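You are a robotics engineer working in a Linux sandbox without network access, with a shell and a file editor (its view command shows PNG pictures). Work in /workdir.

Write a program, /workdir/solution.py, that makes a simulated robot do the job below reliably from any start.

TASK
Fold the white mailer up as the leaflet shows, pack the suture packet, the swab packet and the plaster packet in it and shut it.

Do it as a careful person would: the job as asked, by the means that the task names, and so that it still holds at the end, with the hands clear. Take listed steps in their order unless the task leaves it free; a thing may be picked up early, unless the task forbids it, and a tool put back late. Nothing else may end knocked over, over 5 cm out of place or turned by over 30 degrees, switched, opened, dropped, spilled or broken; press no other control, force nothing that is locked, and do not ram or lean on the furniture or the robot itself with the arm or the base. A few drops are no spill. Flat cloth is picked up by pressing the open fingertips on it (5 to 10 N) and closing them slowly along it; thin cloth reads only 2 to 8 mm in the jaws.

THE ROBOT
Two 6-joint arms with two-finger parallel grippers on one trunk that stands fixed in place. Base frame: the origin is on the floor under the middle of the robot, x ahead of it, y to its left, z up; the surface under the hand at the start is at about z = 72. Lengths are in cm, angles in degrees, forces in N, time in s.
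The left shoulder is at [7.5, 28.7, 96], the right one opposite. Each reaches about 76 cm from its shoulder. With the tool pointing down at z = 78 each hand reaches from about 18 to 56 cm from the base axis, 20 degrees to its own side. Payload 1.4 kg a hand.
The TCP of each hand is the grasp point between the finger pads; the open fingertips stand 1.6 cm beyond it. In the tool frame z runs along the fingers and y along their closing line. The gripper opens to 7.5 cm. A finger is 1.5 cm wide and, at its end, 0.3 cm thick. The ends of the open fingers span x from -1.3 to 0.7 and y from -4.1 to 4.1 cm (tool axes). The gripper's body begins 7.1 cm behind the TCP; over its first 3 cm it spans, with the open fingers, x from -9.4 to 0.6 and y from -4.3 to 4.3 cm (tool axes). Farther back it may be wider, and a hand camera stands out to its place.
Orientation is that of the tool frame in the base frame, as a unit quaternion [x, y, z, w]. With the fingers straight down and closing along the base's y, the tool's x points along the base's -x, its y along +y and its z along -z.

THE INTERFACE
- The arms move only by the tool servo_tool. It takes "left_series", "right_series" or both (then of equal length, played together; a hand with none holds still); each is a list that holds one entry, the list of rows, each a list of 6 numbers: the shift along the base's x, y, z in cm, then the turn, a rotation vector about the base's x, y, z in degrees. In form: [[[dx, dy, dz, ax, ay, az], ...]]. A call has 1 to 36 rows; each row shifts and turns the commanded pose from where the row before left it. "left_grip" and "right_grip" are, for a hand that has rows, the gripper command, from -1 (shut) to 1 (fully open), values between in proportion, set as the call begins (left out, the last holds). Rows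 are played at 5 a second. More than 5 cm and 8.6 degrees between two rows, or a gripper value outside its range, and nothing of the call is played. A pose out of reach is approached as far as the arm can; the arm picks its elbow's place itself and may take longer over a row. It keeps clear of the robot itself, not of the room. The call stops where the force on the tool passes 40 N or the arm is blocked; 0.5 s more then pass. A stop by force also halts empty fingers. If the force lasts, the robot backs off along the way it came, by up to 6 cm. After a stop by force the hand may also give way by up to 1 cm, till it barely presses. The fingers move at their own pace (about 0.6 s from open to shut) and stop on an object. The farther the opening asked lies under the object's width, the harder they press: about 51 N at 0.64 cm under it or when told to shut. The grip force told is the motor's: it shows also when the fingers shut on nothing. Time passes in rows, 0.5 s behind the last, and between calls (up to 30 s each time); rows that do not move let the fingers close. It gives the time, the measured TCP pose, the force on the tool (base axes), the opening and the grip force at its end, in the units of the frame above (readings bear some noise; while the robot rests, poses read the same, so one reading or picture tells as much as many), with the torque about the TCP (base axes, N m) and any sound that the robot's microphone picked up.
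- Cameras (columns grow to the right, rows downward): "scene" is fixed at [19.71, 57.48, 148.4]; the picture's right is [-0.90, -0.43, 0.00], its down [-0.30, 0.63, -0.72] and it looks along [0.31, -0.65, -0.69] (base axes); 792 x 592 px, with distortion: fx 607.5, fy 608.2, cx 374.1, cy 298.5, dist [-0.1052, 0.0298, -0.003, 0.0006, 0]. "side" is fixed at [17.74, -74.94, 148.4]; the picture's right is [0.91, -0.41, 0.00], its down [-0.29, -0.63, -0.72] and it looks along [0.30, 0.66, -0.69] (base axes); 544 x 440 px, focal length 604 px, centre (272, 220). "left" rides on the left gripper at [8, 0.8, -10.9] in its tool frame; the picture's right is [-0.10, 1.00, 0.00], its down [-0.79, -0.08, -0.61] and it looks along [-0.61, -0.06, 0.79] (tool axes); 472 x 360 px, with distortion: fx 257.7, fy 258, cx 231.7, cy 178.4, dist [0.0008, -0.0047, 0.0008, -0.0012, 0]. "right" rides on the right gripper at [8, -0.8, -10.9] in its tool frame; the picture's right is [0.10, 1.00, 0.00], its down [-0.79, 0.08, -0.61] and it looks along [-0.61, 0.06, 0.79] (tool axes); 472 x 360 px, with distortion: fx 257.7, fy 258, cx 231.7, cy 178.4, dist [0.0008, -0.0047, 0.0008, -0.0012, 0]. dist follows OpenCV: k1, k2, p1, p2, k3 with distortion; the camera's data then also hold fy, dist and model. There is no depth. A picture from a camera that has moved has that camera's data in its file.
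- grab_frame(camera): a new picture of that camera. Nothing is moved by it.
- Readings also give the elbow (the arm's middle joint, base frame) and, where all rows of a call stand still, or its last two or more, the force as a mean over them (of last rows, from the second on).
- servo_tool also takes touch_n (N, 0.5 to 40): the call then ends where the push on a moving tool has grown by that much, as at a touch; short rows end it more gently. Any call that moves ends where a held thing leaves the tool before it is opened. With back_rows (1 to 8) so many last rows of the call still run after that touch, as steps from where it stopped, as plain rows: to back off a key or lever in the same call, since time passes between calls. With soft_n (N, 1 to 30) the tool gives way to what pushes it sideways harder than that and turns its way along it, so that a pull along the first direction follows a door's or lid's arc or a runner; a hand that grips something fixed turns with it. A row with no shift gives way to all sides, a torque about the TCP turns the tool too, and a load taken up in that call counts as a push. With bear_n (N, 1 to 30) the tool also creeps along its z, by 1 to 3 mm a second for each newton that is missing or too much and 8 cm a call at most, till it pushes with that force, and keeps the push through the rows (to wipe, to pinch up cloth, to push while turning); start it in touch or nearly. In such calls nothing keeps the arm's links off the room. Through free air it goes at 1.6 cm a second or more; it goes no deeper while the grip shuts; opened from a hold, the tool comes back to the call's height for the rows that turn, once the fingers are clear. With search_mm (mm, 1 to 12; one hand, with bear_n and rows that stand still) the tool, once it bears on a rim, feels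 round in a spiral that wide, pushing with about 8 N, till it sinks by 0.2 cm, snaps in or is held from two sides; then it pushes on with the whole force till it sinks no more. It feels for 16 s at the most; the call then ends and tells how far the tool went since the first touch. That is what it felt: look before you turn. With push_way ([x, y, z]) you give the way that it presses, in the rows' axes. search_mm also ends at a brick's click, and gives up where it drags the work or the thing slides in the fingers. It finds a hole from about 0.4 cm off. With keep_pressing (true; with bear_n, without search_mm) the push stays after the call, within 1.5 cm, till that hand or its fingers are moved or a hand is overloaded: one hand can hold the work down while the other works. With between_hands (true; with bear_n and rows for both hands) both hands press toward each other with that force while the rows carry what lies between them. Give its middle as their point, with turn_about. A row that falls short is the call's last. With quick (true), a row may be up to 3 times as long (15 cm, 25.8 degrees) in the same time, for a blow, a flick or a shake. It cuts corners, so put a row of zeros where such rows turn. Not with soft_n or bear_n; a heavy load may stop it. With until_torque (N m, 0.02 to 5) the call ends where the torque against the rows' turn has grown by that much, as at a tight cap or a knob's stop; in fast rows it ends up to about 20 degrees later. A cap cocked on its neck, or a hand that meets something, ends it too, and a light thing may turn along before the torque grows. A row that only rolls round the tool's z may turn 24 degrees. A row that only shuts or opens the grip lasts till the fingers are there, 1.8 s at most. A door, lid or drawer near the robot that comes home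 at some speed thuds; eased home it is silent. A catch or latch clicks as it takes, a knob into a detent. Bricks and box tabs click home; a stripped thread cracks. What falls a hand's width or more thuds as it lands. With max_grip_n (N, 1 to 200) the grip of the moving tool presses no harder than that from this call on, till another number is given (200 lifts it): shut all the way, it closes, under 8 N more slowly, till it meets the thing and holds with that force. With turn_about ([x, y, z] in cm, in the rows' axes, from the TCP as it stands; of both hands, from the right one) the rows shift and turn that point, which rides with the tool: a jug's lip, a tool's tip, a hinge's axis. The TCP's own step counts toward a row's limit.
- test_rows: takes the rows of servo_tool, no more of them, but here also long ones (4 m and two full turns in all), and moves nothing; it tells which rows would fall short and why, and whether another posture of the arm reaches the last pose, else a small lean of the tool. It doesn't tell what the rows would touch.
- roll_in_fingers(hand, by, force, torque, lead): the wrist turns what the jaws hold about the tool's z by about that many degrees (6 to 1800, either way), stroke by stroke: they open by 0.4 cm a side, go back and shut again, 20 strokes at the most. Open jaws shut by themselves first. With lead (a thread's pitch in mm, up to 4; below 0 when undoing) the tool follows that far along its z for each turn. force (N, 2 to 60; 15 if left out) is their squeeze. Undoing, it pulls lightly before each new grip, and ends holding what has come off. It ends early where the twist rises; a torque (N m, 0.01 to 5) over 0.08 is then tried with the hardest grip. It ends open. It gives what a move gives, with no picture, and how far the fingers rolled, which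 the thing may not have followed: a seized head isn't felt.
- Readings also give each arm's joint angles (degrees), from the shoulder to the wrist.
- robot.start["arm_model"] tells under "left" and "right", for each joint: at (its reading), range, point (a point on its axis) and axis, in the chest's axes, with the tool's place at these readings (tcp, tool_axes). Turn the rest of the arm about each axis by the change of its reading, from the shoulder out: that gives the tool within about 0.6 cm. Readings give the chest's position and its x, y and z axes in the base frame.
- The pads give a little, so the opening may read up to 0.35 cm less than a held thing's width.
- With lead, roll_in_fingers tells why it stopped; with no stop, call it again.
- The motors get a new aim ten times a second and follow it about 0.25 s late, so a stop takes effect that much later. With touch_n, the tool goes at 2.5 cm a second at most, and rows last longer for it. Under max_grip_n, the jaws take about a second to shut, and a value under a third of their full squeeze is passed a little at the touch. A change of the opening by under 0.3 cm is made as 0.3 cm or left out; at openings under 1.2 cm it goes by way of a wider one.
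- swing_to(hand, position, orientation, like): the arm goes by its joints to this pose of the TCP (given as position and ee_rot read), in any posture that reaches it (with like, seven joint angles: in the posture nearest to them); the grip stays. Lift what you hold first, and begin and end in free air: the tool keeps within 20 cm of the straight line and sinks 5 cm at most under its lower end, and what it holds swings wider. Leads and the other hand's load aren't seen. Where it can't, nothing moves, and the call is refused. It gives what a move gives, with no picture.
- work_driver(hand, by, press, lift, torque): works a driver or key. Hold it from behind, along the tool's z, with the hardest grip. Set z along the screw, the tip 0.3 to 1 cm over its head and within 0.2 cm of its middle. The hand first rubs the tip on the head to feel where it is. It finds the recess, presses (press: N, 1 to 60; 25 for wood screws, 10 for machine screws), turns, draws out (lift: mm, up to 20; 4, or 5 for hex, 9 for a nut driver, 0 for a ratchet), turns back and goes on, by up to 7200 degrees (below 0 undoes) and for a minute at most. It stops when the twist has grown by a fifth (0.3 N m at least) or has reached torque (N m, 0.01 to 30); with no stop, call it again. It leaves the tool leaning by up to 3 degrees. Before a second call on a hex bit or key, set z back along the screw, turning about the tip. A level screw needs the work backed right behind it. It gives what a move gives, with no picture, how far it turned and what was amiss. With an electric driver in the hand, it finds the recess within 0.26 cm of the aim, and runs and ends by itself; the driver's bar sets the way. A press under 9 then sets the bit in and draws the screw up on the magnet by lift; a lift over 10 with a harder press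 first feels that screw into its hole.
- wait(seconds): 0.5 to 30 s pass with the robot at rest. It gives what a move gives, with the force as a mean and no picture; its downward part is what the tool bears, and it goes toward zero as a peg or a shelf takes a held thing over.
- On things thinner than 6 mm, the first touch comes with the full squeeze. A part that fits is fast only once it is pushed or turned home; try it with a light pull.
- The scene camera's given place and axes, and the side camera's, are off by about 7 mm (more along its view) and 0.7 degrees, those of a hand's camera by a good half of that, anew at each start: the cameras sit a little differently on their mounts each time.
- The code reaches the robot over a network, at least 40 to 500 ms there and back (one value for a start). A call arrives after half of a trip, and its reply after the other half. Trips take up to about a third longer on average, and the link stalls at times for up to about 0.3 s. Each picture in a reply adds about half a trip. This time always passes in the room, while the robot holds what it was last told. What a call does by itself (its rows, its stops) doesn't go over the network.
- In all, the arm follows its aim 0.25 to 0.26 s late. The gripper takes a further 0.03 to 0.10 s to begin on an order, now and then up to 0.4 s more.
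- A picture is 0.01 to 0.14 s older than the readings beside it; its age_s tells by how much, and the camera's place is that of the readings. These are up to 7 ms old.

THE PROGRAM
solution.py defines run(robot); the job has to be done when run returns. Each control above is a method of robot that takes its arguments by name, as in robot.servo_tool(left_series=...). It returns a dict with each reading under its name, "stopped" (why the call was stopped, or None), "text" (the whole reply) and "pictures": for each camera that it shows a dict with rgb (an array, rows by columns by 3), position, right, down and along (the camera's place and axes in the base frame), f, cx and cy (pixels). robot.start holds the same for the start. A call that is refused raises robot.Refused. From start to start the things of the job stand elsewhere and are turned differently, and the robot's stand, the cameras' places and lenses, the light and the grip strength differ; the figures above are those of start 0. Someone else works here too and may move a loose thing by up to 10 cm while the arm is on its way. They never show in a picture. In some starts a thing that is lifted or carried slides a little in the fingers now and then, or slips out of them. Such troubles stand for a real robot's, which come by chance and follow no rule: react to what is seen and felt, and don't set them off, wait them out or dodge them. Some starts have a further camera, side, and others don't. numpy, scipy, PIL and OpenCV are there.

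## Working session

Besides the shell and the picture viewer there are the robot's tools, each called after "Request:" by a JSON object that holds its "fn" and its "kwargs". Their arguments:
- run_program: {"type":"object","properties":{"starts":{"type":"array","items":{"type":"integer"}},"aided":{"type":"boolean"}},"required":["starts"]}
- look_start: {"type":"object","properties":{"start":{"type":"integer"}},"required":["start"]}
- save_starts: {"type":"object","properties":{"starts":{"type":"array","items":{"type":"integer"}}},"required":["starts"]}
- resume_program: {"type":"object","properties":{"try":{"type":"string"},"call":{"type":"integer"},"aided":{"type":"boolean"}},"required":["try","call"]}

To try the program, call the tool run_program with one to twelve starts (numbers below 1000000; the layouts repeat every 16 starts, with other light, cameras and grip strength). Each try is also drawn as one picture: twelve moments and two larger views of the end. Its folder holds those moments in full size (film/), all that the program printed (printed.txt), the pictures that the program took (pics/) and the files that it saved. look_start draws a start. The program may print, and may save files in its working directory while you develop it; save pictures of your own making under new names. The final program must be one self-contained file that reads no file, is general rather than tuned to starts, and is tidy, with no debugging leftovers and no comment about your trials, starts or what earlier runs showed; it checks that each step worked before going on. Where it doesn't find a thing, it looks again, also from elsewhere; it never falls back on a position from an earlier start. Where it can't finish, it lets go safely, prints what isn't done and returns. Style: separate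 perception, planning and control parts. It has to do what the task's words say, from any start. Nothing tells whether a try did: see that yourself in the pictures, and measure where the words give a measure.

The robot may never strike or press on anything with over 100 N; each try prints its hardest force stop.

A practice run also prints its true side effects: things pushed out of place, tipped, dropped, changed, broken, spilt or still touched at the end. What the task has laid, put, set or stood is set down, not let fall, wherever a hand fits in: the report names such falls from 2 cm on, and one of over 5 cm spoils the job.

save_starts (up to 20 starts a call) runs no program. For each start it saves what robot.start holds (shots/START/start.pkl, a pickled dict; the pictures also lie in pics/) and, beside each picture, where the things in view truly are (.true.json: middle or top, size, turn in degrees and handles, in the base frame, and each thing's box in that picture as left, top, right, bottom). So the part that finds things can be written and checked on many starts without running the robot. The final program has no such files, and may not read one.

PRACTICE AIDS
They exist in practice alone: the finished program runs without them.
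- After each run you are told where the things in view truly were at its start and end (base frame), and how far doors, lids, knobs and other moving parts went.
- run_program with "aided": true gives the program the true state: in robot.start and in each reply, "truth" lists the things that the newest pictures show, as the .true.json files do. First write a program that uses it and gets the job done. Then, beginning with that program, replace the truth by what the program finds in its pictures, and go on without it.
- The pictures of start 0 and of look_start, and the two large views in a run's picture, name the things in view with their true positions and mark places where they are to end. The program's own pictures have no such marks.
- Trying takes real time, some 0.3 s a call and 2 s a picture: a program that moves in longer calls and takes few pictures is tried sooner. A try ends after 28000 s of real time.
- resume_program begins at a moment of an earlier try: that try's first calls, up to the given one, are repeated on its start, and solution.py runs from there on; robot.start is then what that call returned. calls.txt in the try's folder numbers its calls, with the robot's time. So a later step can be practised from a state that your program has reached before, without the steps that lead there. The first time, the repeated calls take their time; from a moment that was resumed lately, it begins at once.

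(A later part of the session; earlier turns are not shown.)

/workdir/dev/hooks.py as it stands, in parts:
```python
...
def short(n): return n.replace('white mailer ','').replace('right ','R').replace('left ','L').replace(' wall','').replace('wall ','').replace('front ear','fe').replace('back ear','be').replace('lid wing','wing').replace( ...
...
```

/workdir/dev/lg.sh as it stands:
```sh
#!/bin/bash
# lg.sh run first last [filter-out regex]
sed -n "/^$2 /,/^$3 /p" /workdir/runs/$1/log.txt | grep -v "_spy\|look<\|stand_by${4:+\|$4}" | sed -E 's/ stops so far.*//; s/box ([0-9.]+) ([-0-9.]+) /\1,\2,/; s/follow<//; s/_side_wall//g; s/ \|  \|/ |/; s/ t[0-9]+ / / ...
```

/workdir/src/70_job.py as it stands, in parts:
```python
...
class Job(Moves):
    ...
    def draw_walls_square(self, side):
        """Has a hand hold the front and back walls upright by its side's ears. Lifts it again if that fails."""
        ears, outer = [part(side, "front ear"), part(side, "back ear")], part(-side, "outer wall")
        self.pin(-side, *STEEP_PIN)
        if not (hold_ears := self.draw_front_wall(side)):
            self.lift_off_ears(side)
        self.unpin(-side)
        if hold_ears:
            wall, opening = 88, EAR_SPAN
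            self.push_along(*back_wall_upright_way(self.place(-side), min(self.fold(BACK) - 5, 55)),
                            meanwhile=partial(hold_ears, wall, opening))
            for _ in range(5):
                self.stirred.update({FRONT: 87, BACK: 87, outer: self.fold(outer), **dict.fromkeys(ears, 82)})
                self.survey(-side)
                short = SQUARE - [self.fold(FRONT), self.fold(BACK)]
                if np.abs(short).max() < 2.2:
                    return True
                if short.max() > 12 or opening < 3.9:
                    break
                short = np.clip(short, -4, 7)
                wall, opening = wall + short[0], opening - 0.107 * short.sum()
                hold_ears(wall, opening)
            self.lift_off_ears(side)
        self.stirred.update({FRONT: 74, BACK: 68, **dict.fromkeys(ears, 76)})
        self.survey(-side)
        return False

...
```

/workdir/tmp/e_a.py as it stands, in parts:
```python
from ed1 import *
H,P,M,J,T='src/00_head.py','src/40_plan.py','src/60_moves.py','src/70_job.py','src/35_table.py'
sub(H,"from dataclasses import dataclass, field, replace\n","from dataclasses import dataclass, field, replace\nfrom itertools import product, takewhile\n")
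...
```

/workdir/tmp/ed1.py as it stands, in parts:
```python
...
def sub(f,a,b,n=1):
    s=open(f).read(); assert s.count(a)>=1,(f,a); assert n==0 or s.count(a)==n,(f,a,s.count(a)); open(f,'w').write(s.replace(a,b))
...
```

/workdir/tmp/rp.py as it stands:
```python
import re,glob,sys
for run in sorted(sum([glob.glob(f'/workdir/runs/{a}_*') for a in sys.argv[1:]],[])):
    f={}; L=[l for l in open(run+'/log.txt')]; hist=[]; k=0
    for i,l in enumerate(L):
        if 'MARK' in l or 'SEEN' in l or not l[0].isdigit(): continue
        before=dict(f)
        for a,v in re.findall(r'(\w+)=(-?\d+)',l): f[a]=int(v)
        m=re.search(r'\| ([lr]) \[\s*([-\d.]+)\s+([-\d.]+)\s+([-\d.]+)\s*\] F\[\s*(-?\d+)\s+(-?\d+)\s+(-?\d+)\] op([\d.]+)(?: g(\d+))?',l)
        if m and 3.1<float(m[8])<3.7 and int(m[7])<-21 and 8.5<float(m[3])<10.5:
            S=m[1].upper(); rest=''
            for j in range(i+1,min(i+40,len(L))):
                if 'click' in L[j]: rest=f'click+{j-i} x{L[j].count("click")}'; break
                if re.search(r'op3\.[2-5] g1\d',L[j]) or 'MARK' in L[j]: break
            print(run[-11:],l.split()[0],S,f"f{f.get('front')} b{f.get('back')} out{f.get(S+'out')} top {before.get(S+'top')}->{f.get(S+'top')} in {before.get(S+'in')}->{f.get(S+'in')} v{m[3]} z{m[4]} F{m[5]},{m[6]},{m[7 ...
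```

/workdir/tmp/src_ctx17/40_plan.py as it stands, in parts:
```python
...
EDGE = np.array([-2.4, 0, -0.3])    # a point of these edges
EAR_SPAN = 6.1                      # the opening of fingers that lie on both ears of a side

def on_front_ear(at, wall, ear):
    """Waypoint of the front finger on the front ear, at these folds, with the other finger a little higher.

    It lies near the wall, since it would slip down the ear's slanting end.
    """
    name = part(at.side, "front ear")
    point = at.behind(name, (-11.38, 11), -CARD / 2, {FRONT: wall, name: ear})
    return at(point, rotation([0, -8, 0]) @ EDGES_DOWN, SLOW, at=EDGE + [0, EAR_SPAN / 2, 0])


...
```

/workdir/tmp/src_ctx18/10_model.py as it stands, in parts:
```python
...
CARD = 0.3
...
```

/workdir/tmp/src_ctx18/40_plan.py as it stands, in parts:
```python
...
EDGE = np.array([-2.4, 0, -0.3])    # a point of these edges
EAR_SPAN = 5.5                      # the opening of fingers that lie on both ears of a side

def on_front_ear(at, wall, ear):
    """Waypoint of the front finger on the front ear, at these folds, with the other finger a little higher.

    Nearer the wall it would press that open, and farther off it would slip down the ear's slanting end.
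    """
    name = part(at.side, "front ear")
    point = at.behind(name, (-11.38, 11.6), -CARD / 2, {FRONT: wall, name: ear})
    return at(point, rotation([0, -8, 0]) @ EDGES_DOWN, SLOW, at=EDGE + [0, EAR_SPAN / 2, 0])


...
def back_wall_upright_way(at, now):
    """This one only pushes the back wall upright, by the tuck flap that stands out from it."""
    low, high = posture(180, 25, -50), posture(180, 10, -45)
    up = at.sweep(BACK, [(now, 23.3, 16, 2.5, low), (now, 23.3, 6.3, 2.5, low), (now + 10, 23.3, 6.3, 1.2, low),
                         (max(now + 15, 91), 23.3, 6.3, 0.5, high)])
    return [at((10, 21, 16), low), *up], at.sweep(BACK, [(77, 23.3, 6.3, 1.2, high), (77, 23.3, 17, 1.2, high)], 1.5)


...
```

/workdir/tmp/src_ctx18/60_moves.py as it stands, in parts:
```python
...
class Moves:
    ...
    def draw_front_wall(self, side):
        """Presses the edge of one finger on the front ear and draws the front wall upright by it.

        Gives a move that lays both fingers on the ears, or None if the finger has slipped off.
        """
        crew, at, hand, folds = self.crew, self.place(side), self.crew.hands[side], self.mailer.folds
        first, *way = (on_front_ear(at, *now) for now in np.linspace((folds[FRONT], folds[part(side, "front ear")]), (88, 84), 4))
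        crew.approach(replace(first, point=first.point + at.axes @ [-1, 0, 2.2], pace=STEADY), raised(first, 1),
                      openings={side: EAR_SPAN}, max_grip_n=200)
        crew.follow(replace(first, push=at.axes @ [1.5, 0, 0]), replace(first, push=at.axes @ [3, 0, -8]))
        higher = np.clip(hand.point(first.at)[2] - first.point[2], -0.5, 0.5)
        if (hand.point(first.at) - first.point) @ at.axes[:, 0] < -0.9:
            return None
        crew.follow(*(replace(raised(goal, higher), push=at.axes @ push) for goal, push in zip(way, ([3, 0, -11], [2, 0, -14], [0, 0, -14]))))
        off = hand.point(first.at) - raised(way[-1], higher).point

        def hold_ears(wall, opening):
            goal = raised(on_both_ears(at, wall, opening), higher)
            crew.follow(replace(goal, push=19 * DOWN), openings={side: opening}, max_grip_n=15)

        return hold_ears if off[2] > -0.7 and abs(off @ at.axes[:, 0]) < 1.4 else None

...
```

```bash
cd /workdir && cat > tmp/ea.py <<'EOF'
import sys,re,glob
for d in sorted(glob.glob(f'/workdir/runs/{sys.argv[1]}_start*')):
    if len(sys.argv)>2 and d.split('start')[1] not in sys.argv[2:]: continue
    st=dict(front=0,back=0); row=[]; prev=None; print('==',d[-2:]); cnt=0
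    for l in open(d+'/log.txt'):
        before=dict(st)
        for k in st:
            if m:=re.search(rf'\b{k}=(-?\d+)',l): st[k]=int(m[1])
        m=re.search(r'\| l \[ *(\S+) +(\S+) +(\S+) *\] F\[ *(\S+) +(\S+) +(\S+) *\] op(\S+)',l)
        if 'draw_front_wall' in l and m:
            if not row and prev: row.append(f'f{before["front"]} A{prev[1]}')
            row.append(f'D{float(m[1]):.1f},{float(m[3]):.1f}:{st["front"]}')
        elif 'hold_ears' in l and m: row.append(f'H{float(m[1])-float(m[7])/2:.1f}/{float(m[1])+float(m[7])/2:.1f}F{m[4]}:{st["front"]},{st["back"]}')
        elif ('lift_off_ears' in l or 'roll_side_wall' in l) and row:
            cnt+=1
            if cnt<=int(3): print(' ',*row,'OK' if 'roll' in l else 'x')
            row=[]
        if m and 'approach' in l: prev=m
EOF
python3 tmp/ea.py 055; python3 tmp/ea.py 054 50 53 59 61 60
```

```text
== 64
  f68 A-5.6 D-4.1,6.3:76 D-2.5,5.7:93 H-2.7/2.7F5:93,91 H-3.0/2.8F-4:85,88 H-2.8/2.8F5:85,91 H-2.2/2.8F6:77,91 x
  f77 A-4.7 D-3.3,6.1:86 D-2.7,5.7:93 H-2.9/2.6F5:93,91 H-3.1/3.1F2:80,86 H-2.6/2.6F5:76,91 x
  f76 A-5. D-3.5,6.0:86 D-2.7,5.7:93 H-2.8/2.8F5:81,91 H-2.4/2.8F7:76,91 x
== 65
  f68 A-5.1 D-3.4,6.2:79 D-2.2,5.7:93 H-2.5/3.0F5:89,91 OK
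  f76 A-4.5 D-3.0,6.1:86 D-2.3,5.8:93 H-2.5/3.0F6:84,90 H-2.2/2.8F7:80,90 H-1.6/2.9F6:76,92 x
  f76 A-4.5 D-3.0,6.1:86 D-2.4,5.9:93 H-2.6/2.9F4:93,90 H-2.9/2.9F-6:93,88 H-2.9/2.9F-4:93,88 H-2.8/3.4F-5:93,85 H-2.9/3.3F-7:93,85 H-2.9/3.5F-6:93,85 x
== 66
  f72 A-4.5 D-3.0,6.2:80 D-1.9,5.6:93 H-2.1/3.4F5:85,90 H-1.2/3.8F5:79,86 H-0.4/3.6F5:79,86 H0.3/3.5F6:79,89 x
  f79 A-4.1 D-2.5,6.0:91 D-2.3,5.9:91 H-2.5/3.0F7:91,91 H-2.6/3.4F-1:83,85 H-2.4/3.1F7:83,89 H-1.7/2.9F6:79,92 H-1.2/3.0F8:79,92 H-0.6/3.0F8:79,92 x
  f79 A-4. D-2.3,6.0:91 D-2.2,6.1:91 H-2.6/2.9F6:91,91 H-2.8/3.3F1:83,87 H-2.5/3.0F5:83,91 H-2.0/3.0F6:79,91 H-1.6/3.0F7:79,91 H-1.1/2.9F9:79,91 x
== 68
  f71 A-4.9 D-3.5,6.1:80 D-2.4,5.5:93 H-2.6/2.8F5:82,90 H-2.1/2.9F5:78,90 H-1.4/2.8F6:78,90 H-0.8/3.0F7:78,90 x
  f78 A-4.2 D-2.7,5.8:88 D-2.2,5.5:93 H-2.5/3.0F6:78,90 H-2.2/3.0F6:78,90 H-1.6/3.0F6:78,90 H-0.4/3.5F4:78,86 x
  f78 A-4.1 D-3.0,5.9:87 D-2.4,5.5:93 H-2.6/2.9F5:81,90 H-2.0/3.0F6:78,90 H-1.4/3.0F7:78,90 H-0.5/3.2F4:78,90 x
== 70
  f71 A-4.6 D-2.7,6.5:84 D-1.9,6.2:93 H-2.2/3.2F4:93,92 H-2.3/3.7F0:89,86 OK
== 72
  f71 A-5. D-3.5,6.1:82 D-2.5,5.6:93 H-2.7/2.7F6:93,91 H-2.3/2.8F6:80,91 H-1.9/2.9F7:80,91 H-1.1/2.9F9:80,91 H-0.7/2.7F6:80,91 x
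  f80 A-4.2 D-2.6,5.7:90 D-2.1,5.4:93 H-2.4/3.1F6:80,90 H-1.9/3.1F6:80,90 H-1.1/3.1F6:80,90 H-0.1/3.7F4:80,85 x
  f80 A-4.2 D-2.6,5.8:91 D-2.5,5.7:91 H-2.9/2.6F5:91,91 H-3.0/3.0F3:91,88 H-3.2/3.0F-5:91,88 H-3.2/3.0F-5:91,88 OK
== 73
  f67 A-5.3 D-3.9,6.4:77 D-2.5,5.8:92 H-2.8/2.8F5:92,90 H-2.8/3.3F1:84,86 H-2.6/2.9F4:79,90 H-2.0/2.8F6:75,90 x
  f75 A-4.6 D-3.0,6.1:86 D-2.3,5.8:93 H-2.6/2.8F6:84,90 H-2.4/3.0F5:77,90 H-1.9/2.9F7:75,90 x
  f75 A-4.7 D-3.1,6.1:86 D-2.3,5.8:93 H-2.6/2.9F5:93,91 H-2.9/3.4F1:82,85 H-2.2/3.0F5:76,90 x
== 75
  f67 A-5.5 D-4.3,6.4:73 D-2.4,5.8:92 H-2.8/2.8F3:92,92 H-2.9/3.1F-1:92,88 H-3.2/3.0F-6:90,88 OK
== 76
  f76 A-4.4 D-2.7,6.1:89 D-2.4,5.9:93 H-2.6/2.8F6:93,91 H-2.8/3.2F-6:89,85 H-2.5/3.2F-5:89,87 OK
== 77
  f71 A-4.9 D-3.3,6.2:81 D-2.1,5.9:93 H-2.1/3.3F4:93,91 H-2.3/3.9F-1:93,85 H-2.5/3.7F-5:93,85 H-2.5/3.9F-6:93,85 H-2.5/3.9F-7:93,85 H-2.6/3.8F-7:93,85 x
  f79 A-4.2 D-2.5,5.9:90 D-2.1,5.8:93 H-2.1/3.4F5:93,91 H-2.2/4.0F-1:86,85 H-2.1/3.9F2:84,87 H-1.8/3.5F6:81,90 H-1.4/3.4F7:81,90 H-0.7/3.3F6:81,90 x
  f81 A-3.7 D-2.3,5.9:91 D-2.0,5.8:93 H-2.1/3.4F6:93,91 H-2.5/3.8F0:84,86 H-2.1/3.5F5:80,90 H-1.6/3.4F7:80,90 H-1.3/3.3F7:80,90 H-0.6/3.4F9:80,90 x
== 78
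  f68 A-5.4 D-3.8,6.3:78 D-2.4,5.7:92 H-2.5/3.0F6:92,90 OK
== 79
  f69 A-5.1 D-3.8,6.4:77 D-2.5,5.9:91 H-2.5/3.0F5:91,89 H-2.2/3.0F5:77,89 H-1.7/3.1F7:77,89 x
  f77 A-4.5 D-3.0,6.2:86 D-2.4,6.0:93 H-2.8/2.8F5:93,92 H-3.0/3.2F-1:90,87 OK
== 50
== 53
== 59
== 60
== 61
```

```bash
cd /workdir && for s in 50 53 59 61 60 54; do echo == $s; grep -E "\| l \[.*op(6\.[0-9]|5\.[0-9]|4\.[5-9])" runs/054_start$s/log.txt | grep -E "l \[ *-?[0-5]\.[0-9 ] +(9|10)\.[0-9 ] +[56]\." | grep -E "F\[.*-(1[0-9]|2[0-9])\]" | sed -E 's/ t[0-9]+ send<follow box [-0-9. ]+//; s/ stops so.*//; s/ [LR](fe|be|out|wing|in|top)=[-0-9]+//g' | head -7; done; sed -n '/^def hand_shapes/,/^$/p' src/*.py
```

```text
== 50
249|  | l [-5.8  9.5  6.4] F[  0  -1 -16] op6.1
250| front=92 | l [-3.7  9.4  6.2] F[  3  -1 -16] op6.1
254| | l [-0.9  9.2  6.2] F[  5  -2 -21] op6.1
265| | l [-0.6  9.   6.3] F[  0  -1 -22] op6.0
270| | l [-0.8  9.   6.3] F[  0  -3 -22] op6.0
== 53
262| front=93 | l [-3.5  9.1  6.2] F[  3   0 -17] op6.0
266| | l [-0.6  9.2  6.3] F[  5  -1 -21] op6.0
270| front=90 | l [-0.9  9.2  6.2] F[ -4   1 -14] op6.4
== 59
269| front=93 | l [-3.7  9.4  6. ] F[  2   0 -16] op6.1
273| | l [-0.7  9.4  6. ] F[  4   1 -21] op6.0
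277| front=89 | l [-1.1  9.5  6. ] F[ -5  -1 -16] op6.5
300|  | l [-5.2  9.3  6.2] F[ -1  -1 -14] op6.0
301| front=93 | l [-3.8  9.2  6. ] F[  3  -1 -16] op6.0
305| | l [-0.9  9.3  6. ] F[  5   0 -21] op6.0
333|  | l [-0.9  9.3  6. ] F[  2  -1 -21] op6.0
== 61
261| front=90 | l [-3.9  9.3  6.1] F[  2   0 -16] op6.1
265| | l [-0.6  9.2  6.1] F[  4  -1 -21] op6.0
269| front=87 | l [-1.1  9.3  6. ] F[ -3   0 -18] op6.5
280| | l [-1.2  9.3  6.1] F[ -3   0 -17] op6.5
283|  | l [-1.3  9.3  5.9] F[ -3  -1 -19] op6.5
== 60
272|  | l [-5.7  9.3  6.5] F[ -1  -4 -18] op6.0
273| front=91 | l [-3.8  9.3  6.3] F[  3  -1 -17] op6.1
277| | l [-0.7  9.4  6.2] F[  2  -1 -20] op6.0
312|  | l [-0.9  9.2  6.2] F[ -2  -3 -19] op6.0
338|  | l [-0.8  9.4  6.2] F[  3   0 -20] op6.0
369| front=84 | l [-4.8  9.4  6.4] F[  2  -4 -17] op6.0
370| front=93 | l [-3.8  9.4  6.2] F[  3  -4 -16] op6.0
== 54
def hand_shapes(opening):
    """Convex pieces of the fingers and the gripper's body, in the tool frame."""
    pieces = [[(x, way * (opening / 2 + y), z) for z, *xs, thickness in pair for x in xs for y in (0, thickness)]
              for way in (1, -1) for pair in zip(FINGER, FINGER[1:])]
    return np.array([*pieces, [(x, y, z) for x in (-9.4, 0.6) for y in (-4.3, 4.3) for z in (-7.1, -10)]])
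```

```bash
cd /workdir && cat > tmp/ed2.py <<'EOF'
from ed1 import *
sub('src/40_plan.py','EAR_SPAN = 5.5 ','EAR_SPAN = 6.1 ')
sub('src/40_plan.py','(-11.38, 11.6), -CARD / 2','(-11.38, 10.85), -CARD / 2')
sub('src/40_plan.py','Nearer the wall it would press that open, and farther off it would slip down the ear\'s slanting end.','It lies near the wall, since it would slip down the ear\'s slanting end.')
sub('src/40_plan.py','(max(now + 15, 91), 23.3, 6.3, 0.5, high)','(max(now + 15, 89), 23.3, 6.3, 0.5, high)')
sub('src/60_moves.py','(88, 84), 4))','(84, 84), 4))')
sub('src/70_job.py','wall, opening = 88, EAR_SPAN','wall, opening = 84, EAR_SPAN')
sub('src/70_job.py','if short.max() > 12 or opening < 3.9:','if short.max() > 9 or opening < 4.5:')
EOF
PYTHONPATH=tmp python3 tmp/ed2.py; grep -n "MARK locking\|TROUBLE\|stopped:" runs/055_start65/log.txt | cut -d: -f2- | cut -c1-60 | head -30; python3 tmp/rp.py 055 2>&1 | cut -c1-200 | head -60
```

```text
106 t220 follow<pinch_fold box 38.2 -18.8 8 | front=99 | r [
111 t226 follow<pinch_fold box 38.3 -18.9 8 | front=125 | r 
112 t227 follow<pinch_fold box 38.3 -18.9 8 |  | l [-1.4 52.
236 MARK locking a side wall
295 t722 follow<press_ridge box 42.2 -0.0 -3 | Lfe=74 Rout=8
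315 t760 follow<press_ridge box 42.2 -0.1 -3 | Rout=87 Rtop=
341 MARK locking a side wall
413 t993 follow<press_ridge box 41.3 0.2 -6 | Rout=86 Rtop=5
435 t1034 follow<press_ridge box 40.9 0.1 -7 | front=85 Rout
463 t1083 follow<press_ridge box 40.5 0.1 -8 | Rtop=17 Rin=1
499 MARK locking a side wall
596 t1402 follow<stroke_side_wall box 41.6 -3.1 -6 | Rtop=51
615 t1437 follow<press_ridge box 41.3 -3.0 -6 | Lfe=71 Rout=
628 t1459 follow<stroke_side_wall box 41.3 -3.0 -6 | Rtop=56
636 TROUBLE stopped in row 2 (right hand): the force on the 
640 MARK locking a side wall
730 TROUBLE the walls don't come square
734 MARK locking a side wall
801 t1892 follow<press_ridge box 42.1 -2.3 -5 | Rout=90 Rin=
803 t1896 follow<press_ridge box 42.1 -2.3 -5 | front=84 Rou
823 t1928 follow<seat_side_wall box 42.1 -2.5 -5 | Lwing=-4 
831 TROUBLE stopped in row 2 (right hand): the force on the 
835 MARK locking a side wall
055_start64 423 R f89 b87 out86 top 22->66 in 99->69 v9.8 z3.1 F2,-3,-25 g14 click+18 x2
055_start64 441 R f82 b87 out90 top 78->84 in 102->96 v9.7 z3. F6,-5,-30 g15 
055_start64 488 L f87 b87 out86 top 21->76 in 100->58 v9.6 z2.7 F0,0,-24 g11 click+19 x2
055_start64 508 L f87 b87 out89 top 82->95 in 97->86 v9.4 z2.5 F4,-4,-30 g14 
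055_start65 274 R f89 b91 out87 top 22->69 in 99->67 v9.4 z3.1 F-2,-2,-23 g12 
055_start65 294 R f81 b88 out85 top 40->40 in 90->90 v9.5 z3.1 F7,-5,-36 g22 
055_start65 314 R f81 b86 out85 top 18->18 in 110->110 v9.5 z2.8 F5,-5,-38 g21 
055_start65 412 R f90 b87 out84 top 56->61 in 75->68 v9.7 z3.2 F2,-3,-30 g14 
055_start65 614 R f90 b90 out84 top 22->24 in 108->106 v9.5 z3.2 F4,-6,-34 g19 
055_start65 800 R f86 b90 out83 top 39->42 in 92->87 v9.7 z3.2 F5,-3,-31 g14 
055_start66 280 L f79 b92 outNone top -2->-2 in 14->14 v9.6 z6.1 F8,-7,-27 gNone 
055_start66 475 R f86 b88 out87 top 24->67 in 98->66 v9.6 z3.1 F-1,0,-24 g13 
055_start66 501 R f79 b88 out85 top 47->53 in 82->74 v9.6 z3.1 F7,-3,-33 g15 
055_start66 523 R f79 b88 out85 top 30->36 in 95->91 v9.6 z3. F7,-6,-34 g18 
055_start66 576 R f87 b89 out83 top 48->48 in 82->82 v9.8 z3.2 F5,-5,-39 g52 
055_start66 596 R f87 b89 out83 top 46->51 in 84->78 v9.8 z3. F4,-4,-30 g18 
055_start66 624 R f85 b89 out83 top 38->43 in 92->86 v9.8 z3.1 F7,-6,-35 g18 
055_start66 772 L f79 b92 outNone top -2->-2 in 14->14 v9.3 z6.1 F8,-4,-26 gNone 
055_start68 656 L f78 b90 outNone top -1->-1 in 14->14 v9.5 z5.8 F4,-5,-24 gNone 
055_start68 761 L f79 b90 outNone top -1->-1 in 14->14 v9.4 z5.8 F6,-7,-25 gNone 
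055_start70 303 R f89 b86 out86 top 24->77 in 97->58 v9.5 z3.1 F2,-5,-27 g15 click+6 x2
055_start70 345 L f87 b86 out87 top 23->81 in 97->56 v9.5 z3.2 F4,-8,-30 g15 click+6 x2
055_start72 300 L f80 b91 outNone top -1->-1 in 14->14 v9.6 z5.8 F6,-6,-27 gNone 
055_start72 353 R f91 b85 out86 top 22->75 in 99->58 v9.6 z2.9 F2,-1,-25 g11 click+6 x2
055_start72 405 L f88 b87 out86 top 22->78 in 100->58 v9.5 z2.6 F1,-1,-25 g11 click+6 x2
055_start73 488 R f87 b87 out86 top 23->77 in 98->57 v9.7 z2.8 F1,0,-24 g12 click+21 x2
055_start73 510 R f87 b87 out89 top 81->95 in 98->85 v9.5 z2.7 F4,-4,-30 g16 
055_start73 547 L f87 b87 out86 top 22->78 in 98->58 v9.3 z2.8 F-1,-2,-25 g14 click+15 x2
055_start75 257 R f90 b88 out87 top 21->78 in 100->60 v9.4 z2.8 F1,-5,-28 g14 click+6 x2
055_start75 299 L f87 b88 out86 top 24->78 in 98->56 v9.4 z2.7 F-1,2,-24 g11 click+8 x2
055_start76 303 R f89 b87 out87 top 21->78 in 99->60 v9.2 z3.2 F0,-4,-24 g13 click+6 x2
055_start76 345 L f89 b87 out87 top 22->78 in 98->59 v9.5 z3.2 F2,-4,-26 g13 click+25 x2
055_start76 371 L f89 b87 out90 top 82->95 in 98->86 v9.4 z3.1 F6,-5,-32 g15 
055_start77 416 L f79 b76 outNone top -1->-1 in 14->14 v9.4 z5.9 F1,-5,-22 g2 
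055_start77 520 R f88 b86 out86 top 27->79 in 94->54 v9.7 z3. F0,0,-23 g11 click+23 x2
055_start77 544 R f84 b86 out89 top 81->93 in 98->88 v9.5 z2.9 F6,-5,-31 g16 
055_start77 591 L f88 b86 out85 top 26->72 in 97->57 v9.3 z2.8 F0,0,-25 g14 
055_start77 615 L f88 b86 out85 top 63->75 in 72->54 v9.2 z2.7 F5,-3,-33 g16 click+29 x2
055_start77 645 L f89 b86 out90 top 82->95 in 97->86 v9. z2.6 F5,-3,-32 g16 
055_start78 302 R f88 b90 out87 top 21->73 in 100->62 v9.6 z3. F0,0,-24 g11 click+25 x2
055_start78 328 R f83 b90 out89 top 82->94 in 98->86 v9.5 z2.9 F4,-6,-32 g14 
055_start78 365 L f88 b88 out87 top 24->81 in 96->56 v9.5 z2.7 F2,-4,-26 g15 click+10 x2
055_start79 311 R f90 b87 out87 top 27->80 in 93->55 v9.7 z3. F3,-2,-26 g13 click+15 x2
055_start79 362 L f87 b87 out86 top 22->77 in 99->58 v9.2 z2.9 F-1,-1,-25 g12 click+6 x2
```

```bash
cd /workdir && W=140 dev/lg.sh 055_start65 262 300 'look<\|swing'; echo; W=140 dev/lg.sh 055_start65 400 436 'look<\|swing'; echo;  W=140 dev/lg.sh 055_start65 628 636 'look<\|swing'
```

```text
263 push_along 42.4,-0.1,-0 | back=72 | r [12.8 6.6 16.2] F[-1 0 2] op0.0
264 push_along 42.4,-0.1,-0 | back=91 Lwing=-5 | r [6.3 6.6 17.7] F[-5 1 0] op0.0
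265 hold_ears 42.2,-0.1,-2 | front=89 Lwing=-10 | l [0.3 9.7 6. ] F[5 -4 -21] op5.5
266 push_along 42.2,-0.1,-2 | lid=-2 Lwing=-7 | r [11.6 16.8 17.4] F[7 1 1] op0.0
268 SEEN 1v 0.7s 0.80/304 d 0.03 0.26 -0.5 
270 approach 42.2,-0.1,-2 | r [-1.5 24.2 3.3] F[1 1 -2] op0.0
271 roll 42.2,-0.1,-2 | Lwing=-3 Rbe=85 Rout=46 Rin=23 | r [-1.8 15. 7. ] F[-3 -2 4] op0.0
272 roll 42.2,-0.1,-3 | Rfe=90 Rbe=90 Rout=90 Rtop=10 Rin=39 | r [-1.3 9.5 5.9] F[4 -9 -7] op3.2
273 press_ridge 42.2,-0.1,-3 | Rtop=22 Rin=99 | r [-1.2 9.4 3.9] F[1 -1 -14] op3.3 g4
274 press_ridge 42.2,-0.1,-3 | Rout=87 Rtop=69 Rin=67 | r [-1.9 9.4 3.1] F[-2 -2 -23] op3.5 g12
275 press_ridge 42.2,-0.1,-3 | front=81 Rout=89 Rtop=63 Rin=80 | r [-0.9 9.5 3.3] F[-1 -1 0] op3.2 g1
276 seat 42.2,-0.1,-3 | Rtop=66 Rin=90 | r [-0.6 7.9 2.3] F[2 -3 -3] op3.2
277 stroke 42.2,-0.1,-3 | Rtop=68 Rin=100 | r [-0.6 8.4 2.1] F[-1 2 -1] op2.1
278 stroke 42.2,-0.1,-3 | Rin=106 | r [-0.7 8.7 2. ] F[-2 2 0] op1.5 g1
279 grip<stroke 42.2,-0.1,-3 | Rin=113 | r [-0.7 8.9 2.1] F[-3 1 -1] op0.9 g28
280 stroke 42.2,-0.1,-3 | Rtop=64 Rin=110 | r [-0.8 8.7 2. ] F[-3 1 2] op1.5
281 grip<stroke 42.2,-0.1,-3 | Rin=115 | r [-0.7 8.9 2. ] F[-2 1 0] op0.9 g10
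282 stroke 42.2,-0.1,-3 | Rtop=68 Rin=112 | r [-1.1 9.1 0.8] F[-2 1 -17] op0.9 g12
283 stroke 42.2,-0.1,-3 | r [-0.9 8.8 1. ] F[1 -1 -9] op0.9 g11
284 stroke 42.2,-0.1,-3 | Rtop=62 Rin=109 | r [-1.5 8.5 1.3] F[0 0 4] op2.0
285 stroke 42.1,-0.1,-3 | back=88 Lbe=78 Rin=114 | r [-1.5 8.8 1.4] F[-2 3 2] op1.3
286 grip<stroke 42.2,-0.1,-3 | Rtop=64 Rin=116 | r [-1.5 9. 1.4] F[-3 1 1] op0.9 g28
287 stroke 42.2,-0.1,-3 | Rin=112 | r [-1.5 8.8 1.5] F[-3 4 2] op1.5
288 grip<stroke 42.2,-0.1,-3 | Rin=116 | r [-1.5 9. 1.4] F[-1 2 0] op0.9 g16
289 stroke 42.2,-0.1,-3 | Rtop=66 | r [-1.8 9.2 0.8] F[0 1 -25] op0.9 g18
290 stroke 42.2,-0.1,-3 | Rin=113 | r [-1.5 9. 1.1] F[2 -1 -14] op0.9 g17
291 seat 42.2,-0.1,-3 | Rtop=56 Rin=102 | r [-1.5 8. 2. ] F[-1 -1 3] op3.2 g1
292 seat 42.1,-0.1,-3 | Rout=85 Rtop=40 Rin=90 | r [-2. 9.8 3.6] F[0 -2 0] op3.3 g9
293 press_ridge 42.1,-0.1,-3 | r [-2.2 9.6 3.5] F[6 -6 -19] op3.4 g14
294 press_ridge 42.1,-0.1,-3 | Rfe=88 | r [-2.7 9.5 3.1] F[7 -5 -36] op3.4 g22
295 press_ridge 42.2,-0.0,-3 | Lfe=74 Rout=88 Rtop=50 Rin=99 | r [-1.7 9.7 2.9] F[2 -2 -7] op2.9 g35 STOP 9 held thing left the tool; the co
296 press_ridge 42.2,-0.1,-3 | back=86 Rin=94 | l [0.3 9.5 6. ] F[3 -2 -20] op5.5
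297 press_ridge 42.2,-0.1,-3 | r [-1.7 9.5 2.7] F[0 -1 0] op3.2
298 seat 42.2,-0.1,-3 | Rtop=56 Rin=101 | r [-1. 7.9 2. ] F[2 -3 -2] op3.2
299 stroke 42.2,-0.1,-3 | Rtop=60 Rin=109 | r [-1.1 8.5 1.6] F[-2 3 0] op2.0
300 stroke 42.2,-0.1,-3 | Rtop=62 Rin=112 | r [-1.1 8.7 1.6] F[-3 3 2] op1.5

400 push_along 41.6,0.0,-4 | Lfe=73 | r [12.5 6.2 16.5] F[-1 -1 2] op0.0
401 push_along 41.6,0.0,-4 | back=90 lid=3 | r [6.2 6.3 18. ] F[-5 0 1] op0.0
402 hold_ears 41.3,0.1,-6 | lid=1 Lwing=-8 | l [0.3 9.6 6. ] F[5 -2 -21] op5.5
403 push_along 41.3,0.1,-6 | Lwing=-6 | r [11.5 16.7 17. ] F[2 1 2] op0.0
405 SEEN 1v 0.7s 0.74/289 d 0.09 0.29 -0.3 
406 hold_ears 41.3,0.1,-6 | front=90 back=87 Lbe=61 Lwing=-2 | l [0.2 9.6 6. ] F[-5 0 -14] op5.9
407 SEEN 1v 0.7s 0.73/297 d 0.13 0.09 -0.2 
409 approach 41.3,0.1,-6 | Rfe=86 Rbe=84 | r [-1.2 15. 4.7] F[1 -1 -3] op3.2
410 roll 41.3,0.1,-6 | Rfe=90 Rbe=90 Rout=90 | r [-1.2 9.5 5.2] F[3 -4 -1] op3.2
411 press_ridge 41.3,0.1,-6 | Rout=84 Rtop=56 Rin=75 | r [-1.7 9.7 3.5] F[3 -5 -16] op3.3 g11
412 press_ridge 41.3,0.1,-6 | Rtop=61 Rin=68 | r [-2.3 9.7 3.2] F[2 -3 -30] op3.4 g14
413 press_ridge 41.3,0.2,-6 | Rout=86 Rtop=54 Rin=89 | r [-1.3 10. 2.9] F[-1 1 0] op3.2 g2 STOP 9 held thing left the tool; the commanded po
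414 press_ridge 41.3,0.2,-6 | l [0.1 9.5 5.9] F[-5 1 -15] op5.9
415 press_ridge 41.3,0.2,-6 | Rin=92 | r [-1.4 9.7 2.9] F[0 0 0] op3.2
416 seat 41.3,0.2,-6 | Rtop=56 Rin=100 | r [-1. 8. 2.1] F[1 -2 -2] op3.2
417 stroke 41.3,0.2,-6 | Rout=90 Rtop=61 Rin=110 | r [-1. 8.7 1.8] F[-3 4 1] op1.8 g1
418 stroke 41.3,0.2,-6 | r [-1.2 8.8 1.7] F[-3 4 2] op1.5 g1
419 grip<stroke 41.3,0.2,-6 | Rtop=65 Rin=115 | r [-1.2 9. 1.8] F[-1 3 1] op0.9 g23
420 stroke 41.3,0.2,-6 | Rin=111 | r [-1.2 8.8 1.7] F[-2 2 2] op1.5
421 grip<stroke 41.3,0.2,-6 | Rin=115 | r [-1.2 9. 1.7] F[-2 2 -1] op0.8 g29
422 stroke 41.3,0.2,-6 | Rin=110 | r [-1.2 8.8 1.7] F[-2 2 1] op1.5
423 grip<stroke 41.3,0.2,-6 | Rin=115 | r [-1.2 9. 1.8] F[-2 3 1] op0.9 g9
424 stroke 41.3,0.2,-6 | Rtop=68 Rin=112 | r [-1.4 9.1 1.1] F[1 0 -18] op0.9 g14
425 stroke 41.3,0.2,-6 | r [-1.2 8.9 1.2] F[1 -1 -9] op0.9 g14
426 stroke 41.3,0.2,-6 | Rtop=61 Rin=108 | r [-1.4 8.6 1.5] F[-1 -1 3] op2.0
427 stroke 41.3,0.2,-6 | Rin=112 | r [-1.5 8.8 1.6] F[-2 4 3] op1.6
428 grip<stroke 41.3,0.2,-6 | Rtop=65 Rin=115 | r [-1.5 9. 1.6] F[-2 3 0] op0.9 g16
429 stroke 41.2,0.2,-6 | Rtop=69 Rin=111 | r [-1.8 9.4 0.7] F[1 1 -26] op0.9 g17
430 stroke 41.2,0.2,-6 | r [-1.5 9. 1.3] F[3 -2 -15] op0.9 g17
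431 seat 41.1,0.2,-6 | Rtop=56 Rin=101 | r [-1.3 8. 2.3] F[1 0 3] op3.2
432 seat 40.9,0.1,-7 | Lfe=76 Rout=85 Rtop=16 Rin=115 | r [-1.9 9.9 2.9] F[-2 4 1] op3.6 g34
433 press_ridge 40.9,0.1,-7 | Rtop=-8 Rin=135 | r [-2. 9.7 3. ] F[4 -2 -19] op3.7 g22
434 press_ridge 40.9,0.1,-7 | r [-2.6 9.6 2.6] F[4 -4 -38] op3.7 g25
435 press_ridge 40.9,0.1,-7 | front=85 Rout=90 Rtop=27 Rin=114 | r [-1.9 9.6 3.2] F[1 -1 -3] op3.1 g3 STOP 9 held thing left the tool; the c
436 press_ridge 40.9,0.1,-7 | l [0.2 9.5 6.1] F[-2 0 -15] op5.9

628 stroke 41.3,-3.0,-6 | Rtop=56 | r [-1.1 9.3 0.7] F[2 -1 -4] op2.0 STOP 2 force on the tool passed its limit at 40 N (the readings are fr
629 back_off 41.3,-3.1,-5 | Rtop=46 | r [-1.2 9.1 0.9] F[1 0 0] op4.5
630 back_off 41.0,-4.0,-4 | front=86 Lbe=62 Rout=85 Rtop=35 Rin=100 | r [-2.9 7.8 4.3] F[-2 2 2] op4.5
631 back_off 40.8,-3.7,-6 | back=85 Lbe=68 Rfe=79 Rtop=28 Rin=83 | r [-2.5 8.5 14. ] F[0 0 2] op4.5
633 lift_off_ears 40.6,-3.8,-5 | back=77 | l [1. 11. 8.5] F[1 0 3] op5.5
634 let_go_of_ears 40.6,-3.8,-5 | l [-1.3 15. 10.4] F[-3 -1 2] op5.5
```

```bash
cd /workdir && python3 tmp/rp.py 054 2>&1 | grep -v None | cut -c5-200; for r in 051 052 053; do python3 tmp/rp.py $r 2>&1 | grep -v None | cut -c1-200 | tail -25; done;  W=140 dev/lg.sh 055_start64 421 447 'look<\|swing'
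```

```text
start50 263 R f89 b88 out85 top 78->82 in 48->45 v9.7 z2.9 F0,1,-26 g12 click+12 x2
start50 311 L f87 b86 out86 top 24->78 in 97->58 v9.2 z2.9 F4,-5,-28 g14 click+15 x2
start53 277 R f90 b88 out86 top 22->77 in 99->57 v9.6 z2.8 F-1,0,-24 g11 click+23 x2
start53 301 R f90 b88 out89 top 81->94 in 98->86 v9.5 z2.8 F5,-4,-29 g13 
start53 338 L f87 b88 out86 top 18->76 in 104->60 v9.1 z3.1 F2,-2,-26 g13 click+25 x2
start53 364 L f89 b88 out90 top 81->94 in 99->86 v9.1 z3. F8,-9,-36 g17 
start59 313 R f93 b91 out88 top 62->81 in 63->58 v9.7 z2.8 F1,0,-28 g11 
start59 331 R f93 b91 out83 top 49->54 in 77->74 v9.8 z3. F4,-2,-29 g14 
start59 353 R f93 b91 out83 top 52->55 in 76->73 v9.7 z2.9 F5,-6,-35 g20 
start59 461 R f88 b91 out89 top 81->95 in 98->86 v9.5 z2.7 F5,-3,-33 g15 
start59 513 L f86 b87 out88 top 86->98 in 39->28 v9.3 z2.6 F-1,0,-26 g11 click+6 x2
start60 286 R f91 b91 out86 top 24->76 in 96->60 v9.1 z3.1 F1,-5,-26 g14 
start60 310 R f91 b91 out84 top 57->65 in 72->63 v9.3 z3.1 F3,-8,-34 g20 
start60 336 R f91 b91 out83 top 55->58 in 74->69 v9.4 z3.1 F3,-4,-33 g17 
start60 382 R f93 b91 out87 top 54->69 in 73->69 v9.4 z3.1 F1,-1,-30 g13 
start60 404 R f93 b91 out84 top 50->54 in 79->74 v9.3 z3.2 F3,-3,-33 g20 
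start60 422 R f93 b91 out85 top 58->60 in 70->67 v9.3 z3.2 F4,-5,-31 g16 
start61 276 R f87 b89 out87 top 30->86 in 90->52 v9.7 z3. F2,-4,-26 g14 click+12 x2
start61 324 L f87 b87 out87 top 22->80 in 99->58 v9.1 z2.7 F5,-8,-30 g16 click+6 x2
052_start18 250 R f78 b89 out87 top 29->68 in 92->65 v9.7 z3. F3,1,-26 g13 
052_start18 266 R f78 b89 out86 top 30->35 in 92->89 v9.5 z3.1 F4,-4,-30 g15 
052_start18 280 R f78 b89 out85 top 30->33 in 91->91 v9.7 z3.1 F2,-1,-28 g13 
052_start18 334 R f90 b87 out87 top 62->72 in 82->68 v9.4 z2.9 F6,-4,-33 g17 
052_start18 348 R f90 b87 out83 top 46->50 in 84->78 v9.7 z3. F5,-1,-32 g16 
052_start18 364 R f90 b87 out84 top 54->58 in 77->70 v9.6 z3. F6,-3,-32 g23 
052_start18 443 R f86 b88 out84 top 58->62 in 73->67 v9.5 z3. F6,-6,-34 g19 
052_start18 461 R f86 b88 out84 top 17->14 in 113->116 v9.8 z2.9 F6,-3,-32 g15 
052_start18 479 R f86 b88 out84 top 10->21 in 118->108 v9.8 z3. F4,-3,-31 g18 
052_start18 531 R f88 b87 out83 top 42->48 in 89->81 v9.8 z3. F4,-3,-32 g18 
052_start18 547 R f88 b87 out83 top 18->25 in 110->103 v9.8 z2.9 F5,-4,-32 g19 
052_start18 565 R f88 b87 out82 top 27->37 in 102->92 v9.8 z2.9 F5,-1,-31 g16 
053_start33 379 L f89 b87 out86 top 22->78 in 100->58 v9.6 z2.7 F1,0,-26 g12 
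053_start33 403 L f89 b87 out90 top 81->94 in 98->86 v9.5 z2.6 F4,-2,-28 g12 
053_start34 322 R f91 b88 out90 top -14->-14 in -43->-43 v10. z3.5 F3,-3,-28 g11 
053_start35 244 R f88 b89 out90 top -12->-12 in -46->-46 v10. z3.7 F0,-3,-25 g10 
053_start35 283 R f88 b92 out88 top 93->98 in 30->27 v9.5 z3. F4,-2,-29 g13 click+18 x2
053_start35 339 L f88 b88 out86 top 20->74 in 101->61 v9.6 z2.7 F0,-1,-26 g14 
053_start35 398 L f87 b88 out84 top 59->63 in 71->65 v9.7 z2.8 F5,-5,-33 g15 
053_start35 439 L f89 b88 out89 top 82->94 in 98->86 v9.5 z2.6 F3,-6,-32 g15 
053_start38 327 R f89 b88 out90 top -14->-35 in -42->-24 v9.9 z3.5 F6,-1,-29 g12 
053_start38 500 R f86 b91 out88 top 98->98 in 24->24 v9.4 z2.8 F4,-2,-28 g12 
053_start38 612 L f89 b87 out87 top 21->63 in 100->86 v9.7 z3.2 F3,-5,-29 g17 
053_start38 663 L f89 b87 out90 top 81->95 in 98->86 v9.5 z2.9 F6,-4,-32 g14 
053_start40 398 R f90 b88 out86 top 20->76 in 100->60 v9.4 z3. F3,-3,-27 g13 click+9 x2
053_start40 442 L f90 b88 out86 top 20->77 in 101->58 v9.6 z2.8 F-1,0,-24 g12 click+29 x2
053_start40 472 L f89 b88 out90 top 81->95 in 98->86 v9.5 z2.5 F5,-5,-33 g15 
053_start43 295 R f89 b87 out88 top 84->98 in 40->27 v9.6 z2.7 F1,-1,-28 g11 click+23 x2
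053_start43 372 L f88 b91 out87 top 21->80 in 102->59 v9.1 z2.8 F3,-4,-26 g14 click+7 x2
053_start45 267 R f88 b89 out90 top -11->-11 in -45->-45 v10. z4.2 F3,-2,-25 g10 
053_start45 508 R f90 b90 out88 top 99->99 in 24->24 v9.7 z3. F2,0,-28 g14 click+10 x2
053_start46 316 R f92 b87 out90 top -14->-14 in -44->-44 v10.2 z3.7 F1,-1,-25 g10 
053_start46 364 R f86 b92 out88 top 97->97 in 25->25 v9.4 z2.8 F3,-2,-29 g13 
053_start46 391 R f86 b92 out84 top 50->43 in 82->87 v9.7 z3.1 F7,-6,-22 g30 click+32 x2
053_start46 392 R f86 b92 out84 top 43->43 in 87->87 v9.6 z2.7 F8,-6,-39 g33 click+31 x2
053_start46 424 R f86 b92 out90 top 80->95 in 98->85 v9.3 z2.7 F5,-4,-32 g14 
053_start46 460 L f86 b89 out86 top 20->76 in 101->59 v9.7 z2.9 F-2,0,-24 g11 click+21 x2
421 roll 41.2,-0.6,-11 | Rfe=91 Rbe=94 Rout=90 Rtop=11 Rin=40 | r [-1.5 9.6 5.6] F[3 -12 -8] op3.2 g2
422 press_ridge 41.2,-0.6,-10 | Rbe=90 Rtop=22 Rin=99 | r [-1.6 9.5 3.8] F[1 -3 -13] op3.3 g6
423 press_ridge 41.2,-0.6,-10 | Rfe=89 Rout=86 Rtop=66 Rin=69 | r [-2. 9.8 3.1] F[2 -3 -25] op3.5 g14
424 press_ridge 41.2,-0.6,-10 | front=82 Rout=90 Rtop=58 Rin=81 | r [-1.4 9.5 3.2] F[0 -2 0] op3.2
425 seat 41.2,-0.6,-10 | Rtop=63 Rin=92 | r [-1. 7.8 2.2] F[1 -4 -2] op3.2
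426 stroke 41.2,-0.6,-11 | Rtop=66 Rin=102 | r [-1. 8.5 2. ] F[-2 4 1] op2.0
427 stroke 41.2,-0.6,-11 | Rin=108 | r [-1. 8.8 2. ] F[-2 3 2] op1.3
428 grip<stroke 41.2,-0.6,-11 | Rtop=68 Rin=112 | r [-1. 8.9 2. ] F[-2 2 0] op0.9 g12
429 stroke 41.1,-0.7,-11 | Rtop=71 Rin=109 | r [-1.2 9.4 0.7] F[0 -1 -21] op0.9 g12
430 stroke 41.1,-0.7,-11 | r [-1.1 8.9 0.7] F[2 -1 -10] op0.9 g13
431 stroke 41.1,-0.7,-11 | r [-1.4 8.5 1.8] F[0 -1 2] op2.0
432 stroke 41.1,-0.7,-11 | r [-1.6 8.9 1.6] F[-2 3 1] op1.5
433 grip<stroke 41.1,-0.7,-11 | r [-1.6 8.9 1.6] F[-1 2 1] op0.9 g31
434 stroke 41.2,-0.7,-11 | Rtop=67 | r [-1.7 8.7 1.7] F[0 3 2] op1.5
435 grip<stroke 41.2,-0.7,-10 | Rtop=72 | r [-1.8 9. 1.7] F[-1 2 0] op0.9 g17
436 stroke 41.1,-0.7,-10 | Rtop=75 Rin=105 | r [-2. 9.6 0.4] F[1 -2 -29] op0.9 g34
437 stroke 41.1,-0.7,-10 | r [-1.8 8.9 0.7] F[4 -3 -15] op0.9 g34
438 seat 41.1,-0.7,-10 | Rtop=73 | r [-1.4 8. 2.5] F[0 0 2] op3.2
439 seat 41.1,-0.7,-10 | r [-2.3 9.5 4.3] F[-1 -2 -2] op3.2
440 press_ridge 41.1,-0.7,-10 | Rtop=78 Rin=102 | r [-2.4 9.6 3.3] F[4 -4 -15] op3.3 g8
441 press_ridge 41.1,-0.7,-10 | Rtop=84 Rin=96 | r [-2.7 9.7 3. ] F[6 -5 -30] op3.5 g15 heard:click, click
442 press_ridge 41.1,-0.7,-10 | Rin=94 | r [-2.1 9.7 2.7] F[0 -1 3] op3.2
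443 seat 41.1,-0.7,-10 | r [-1.6 7.9 1.8] F[2 -4 -1] op3.2
444 seat 41.1,-0.7,-10 | r [-1.8 8.4 2.9] F[-2 3 2] op3.5
445 seat 41.1,-0.7,-10 | r [-1.5 8. 3.3] F[1 -3 0] op5.5
446 seat 41.1,-0.7,-10 | r [-1.5 8. 3.3] F[0 -2 0] op7.5
447 seat 41.1,-0.7,-10 | r [-1.7 13.7 14.2] F[-2 3 0] op7.5
```

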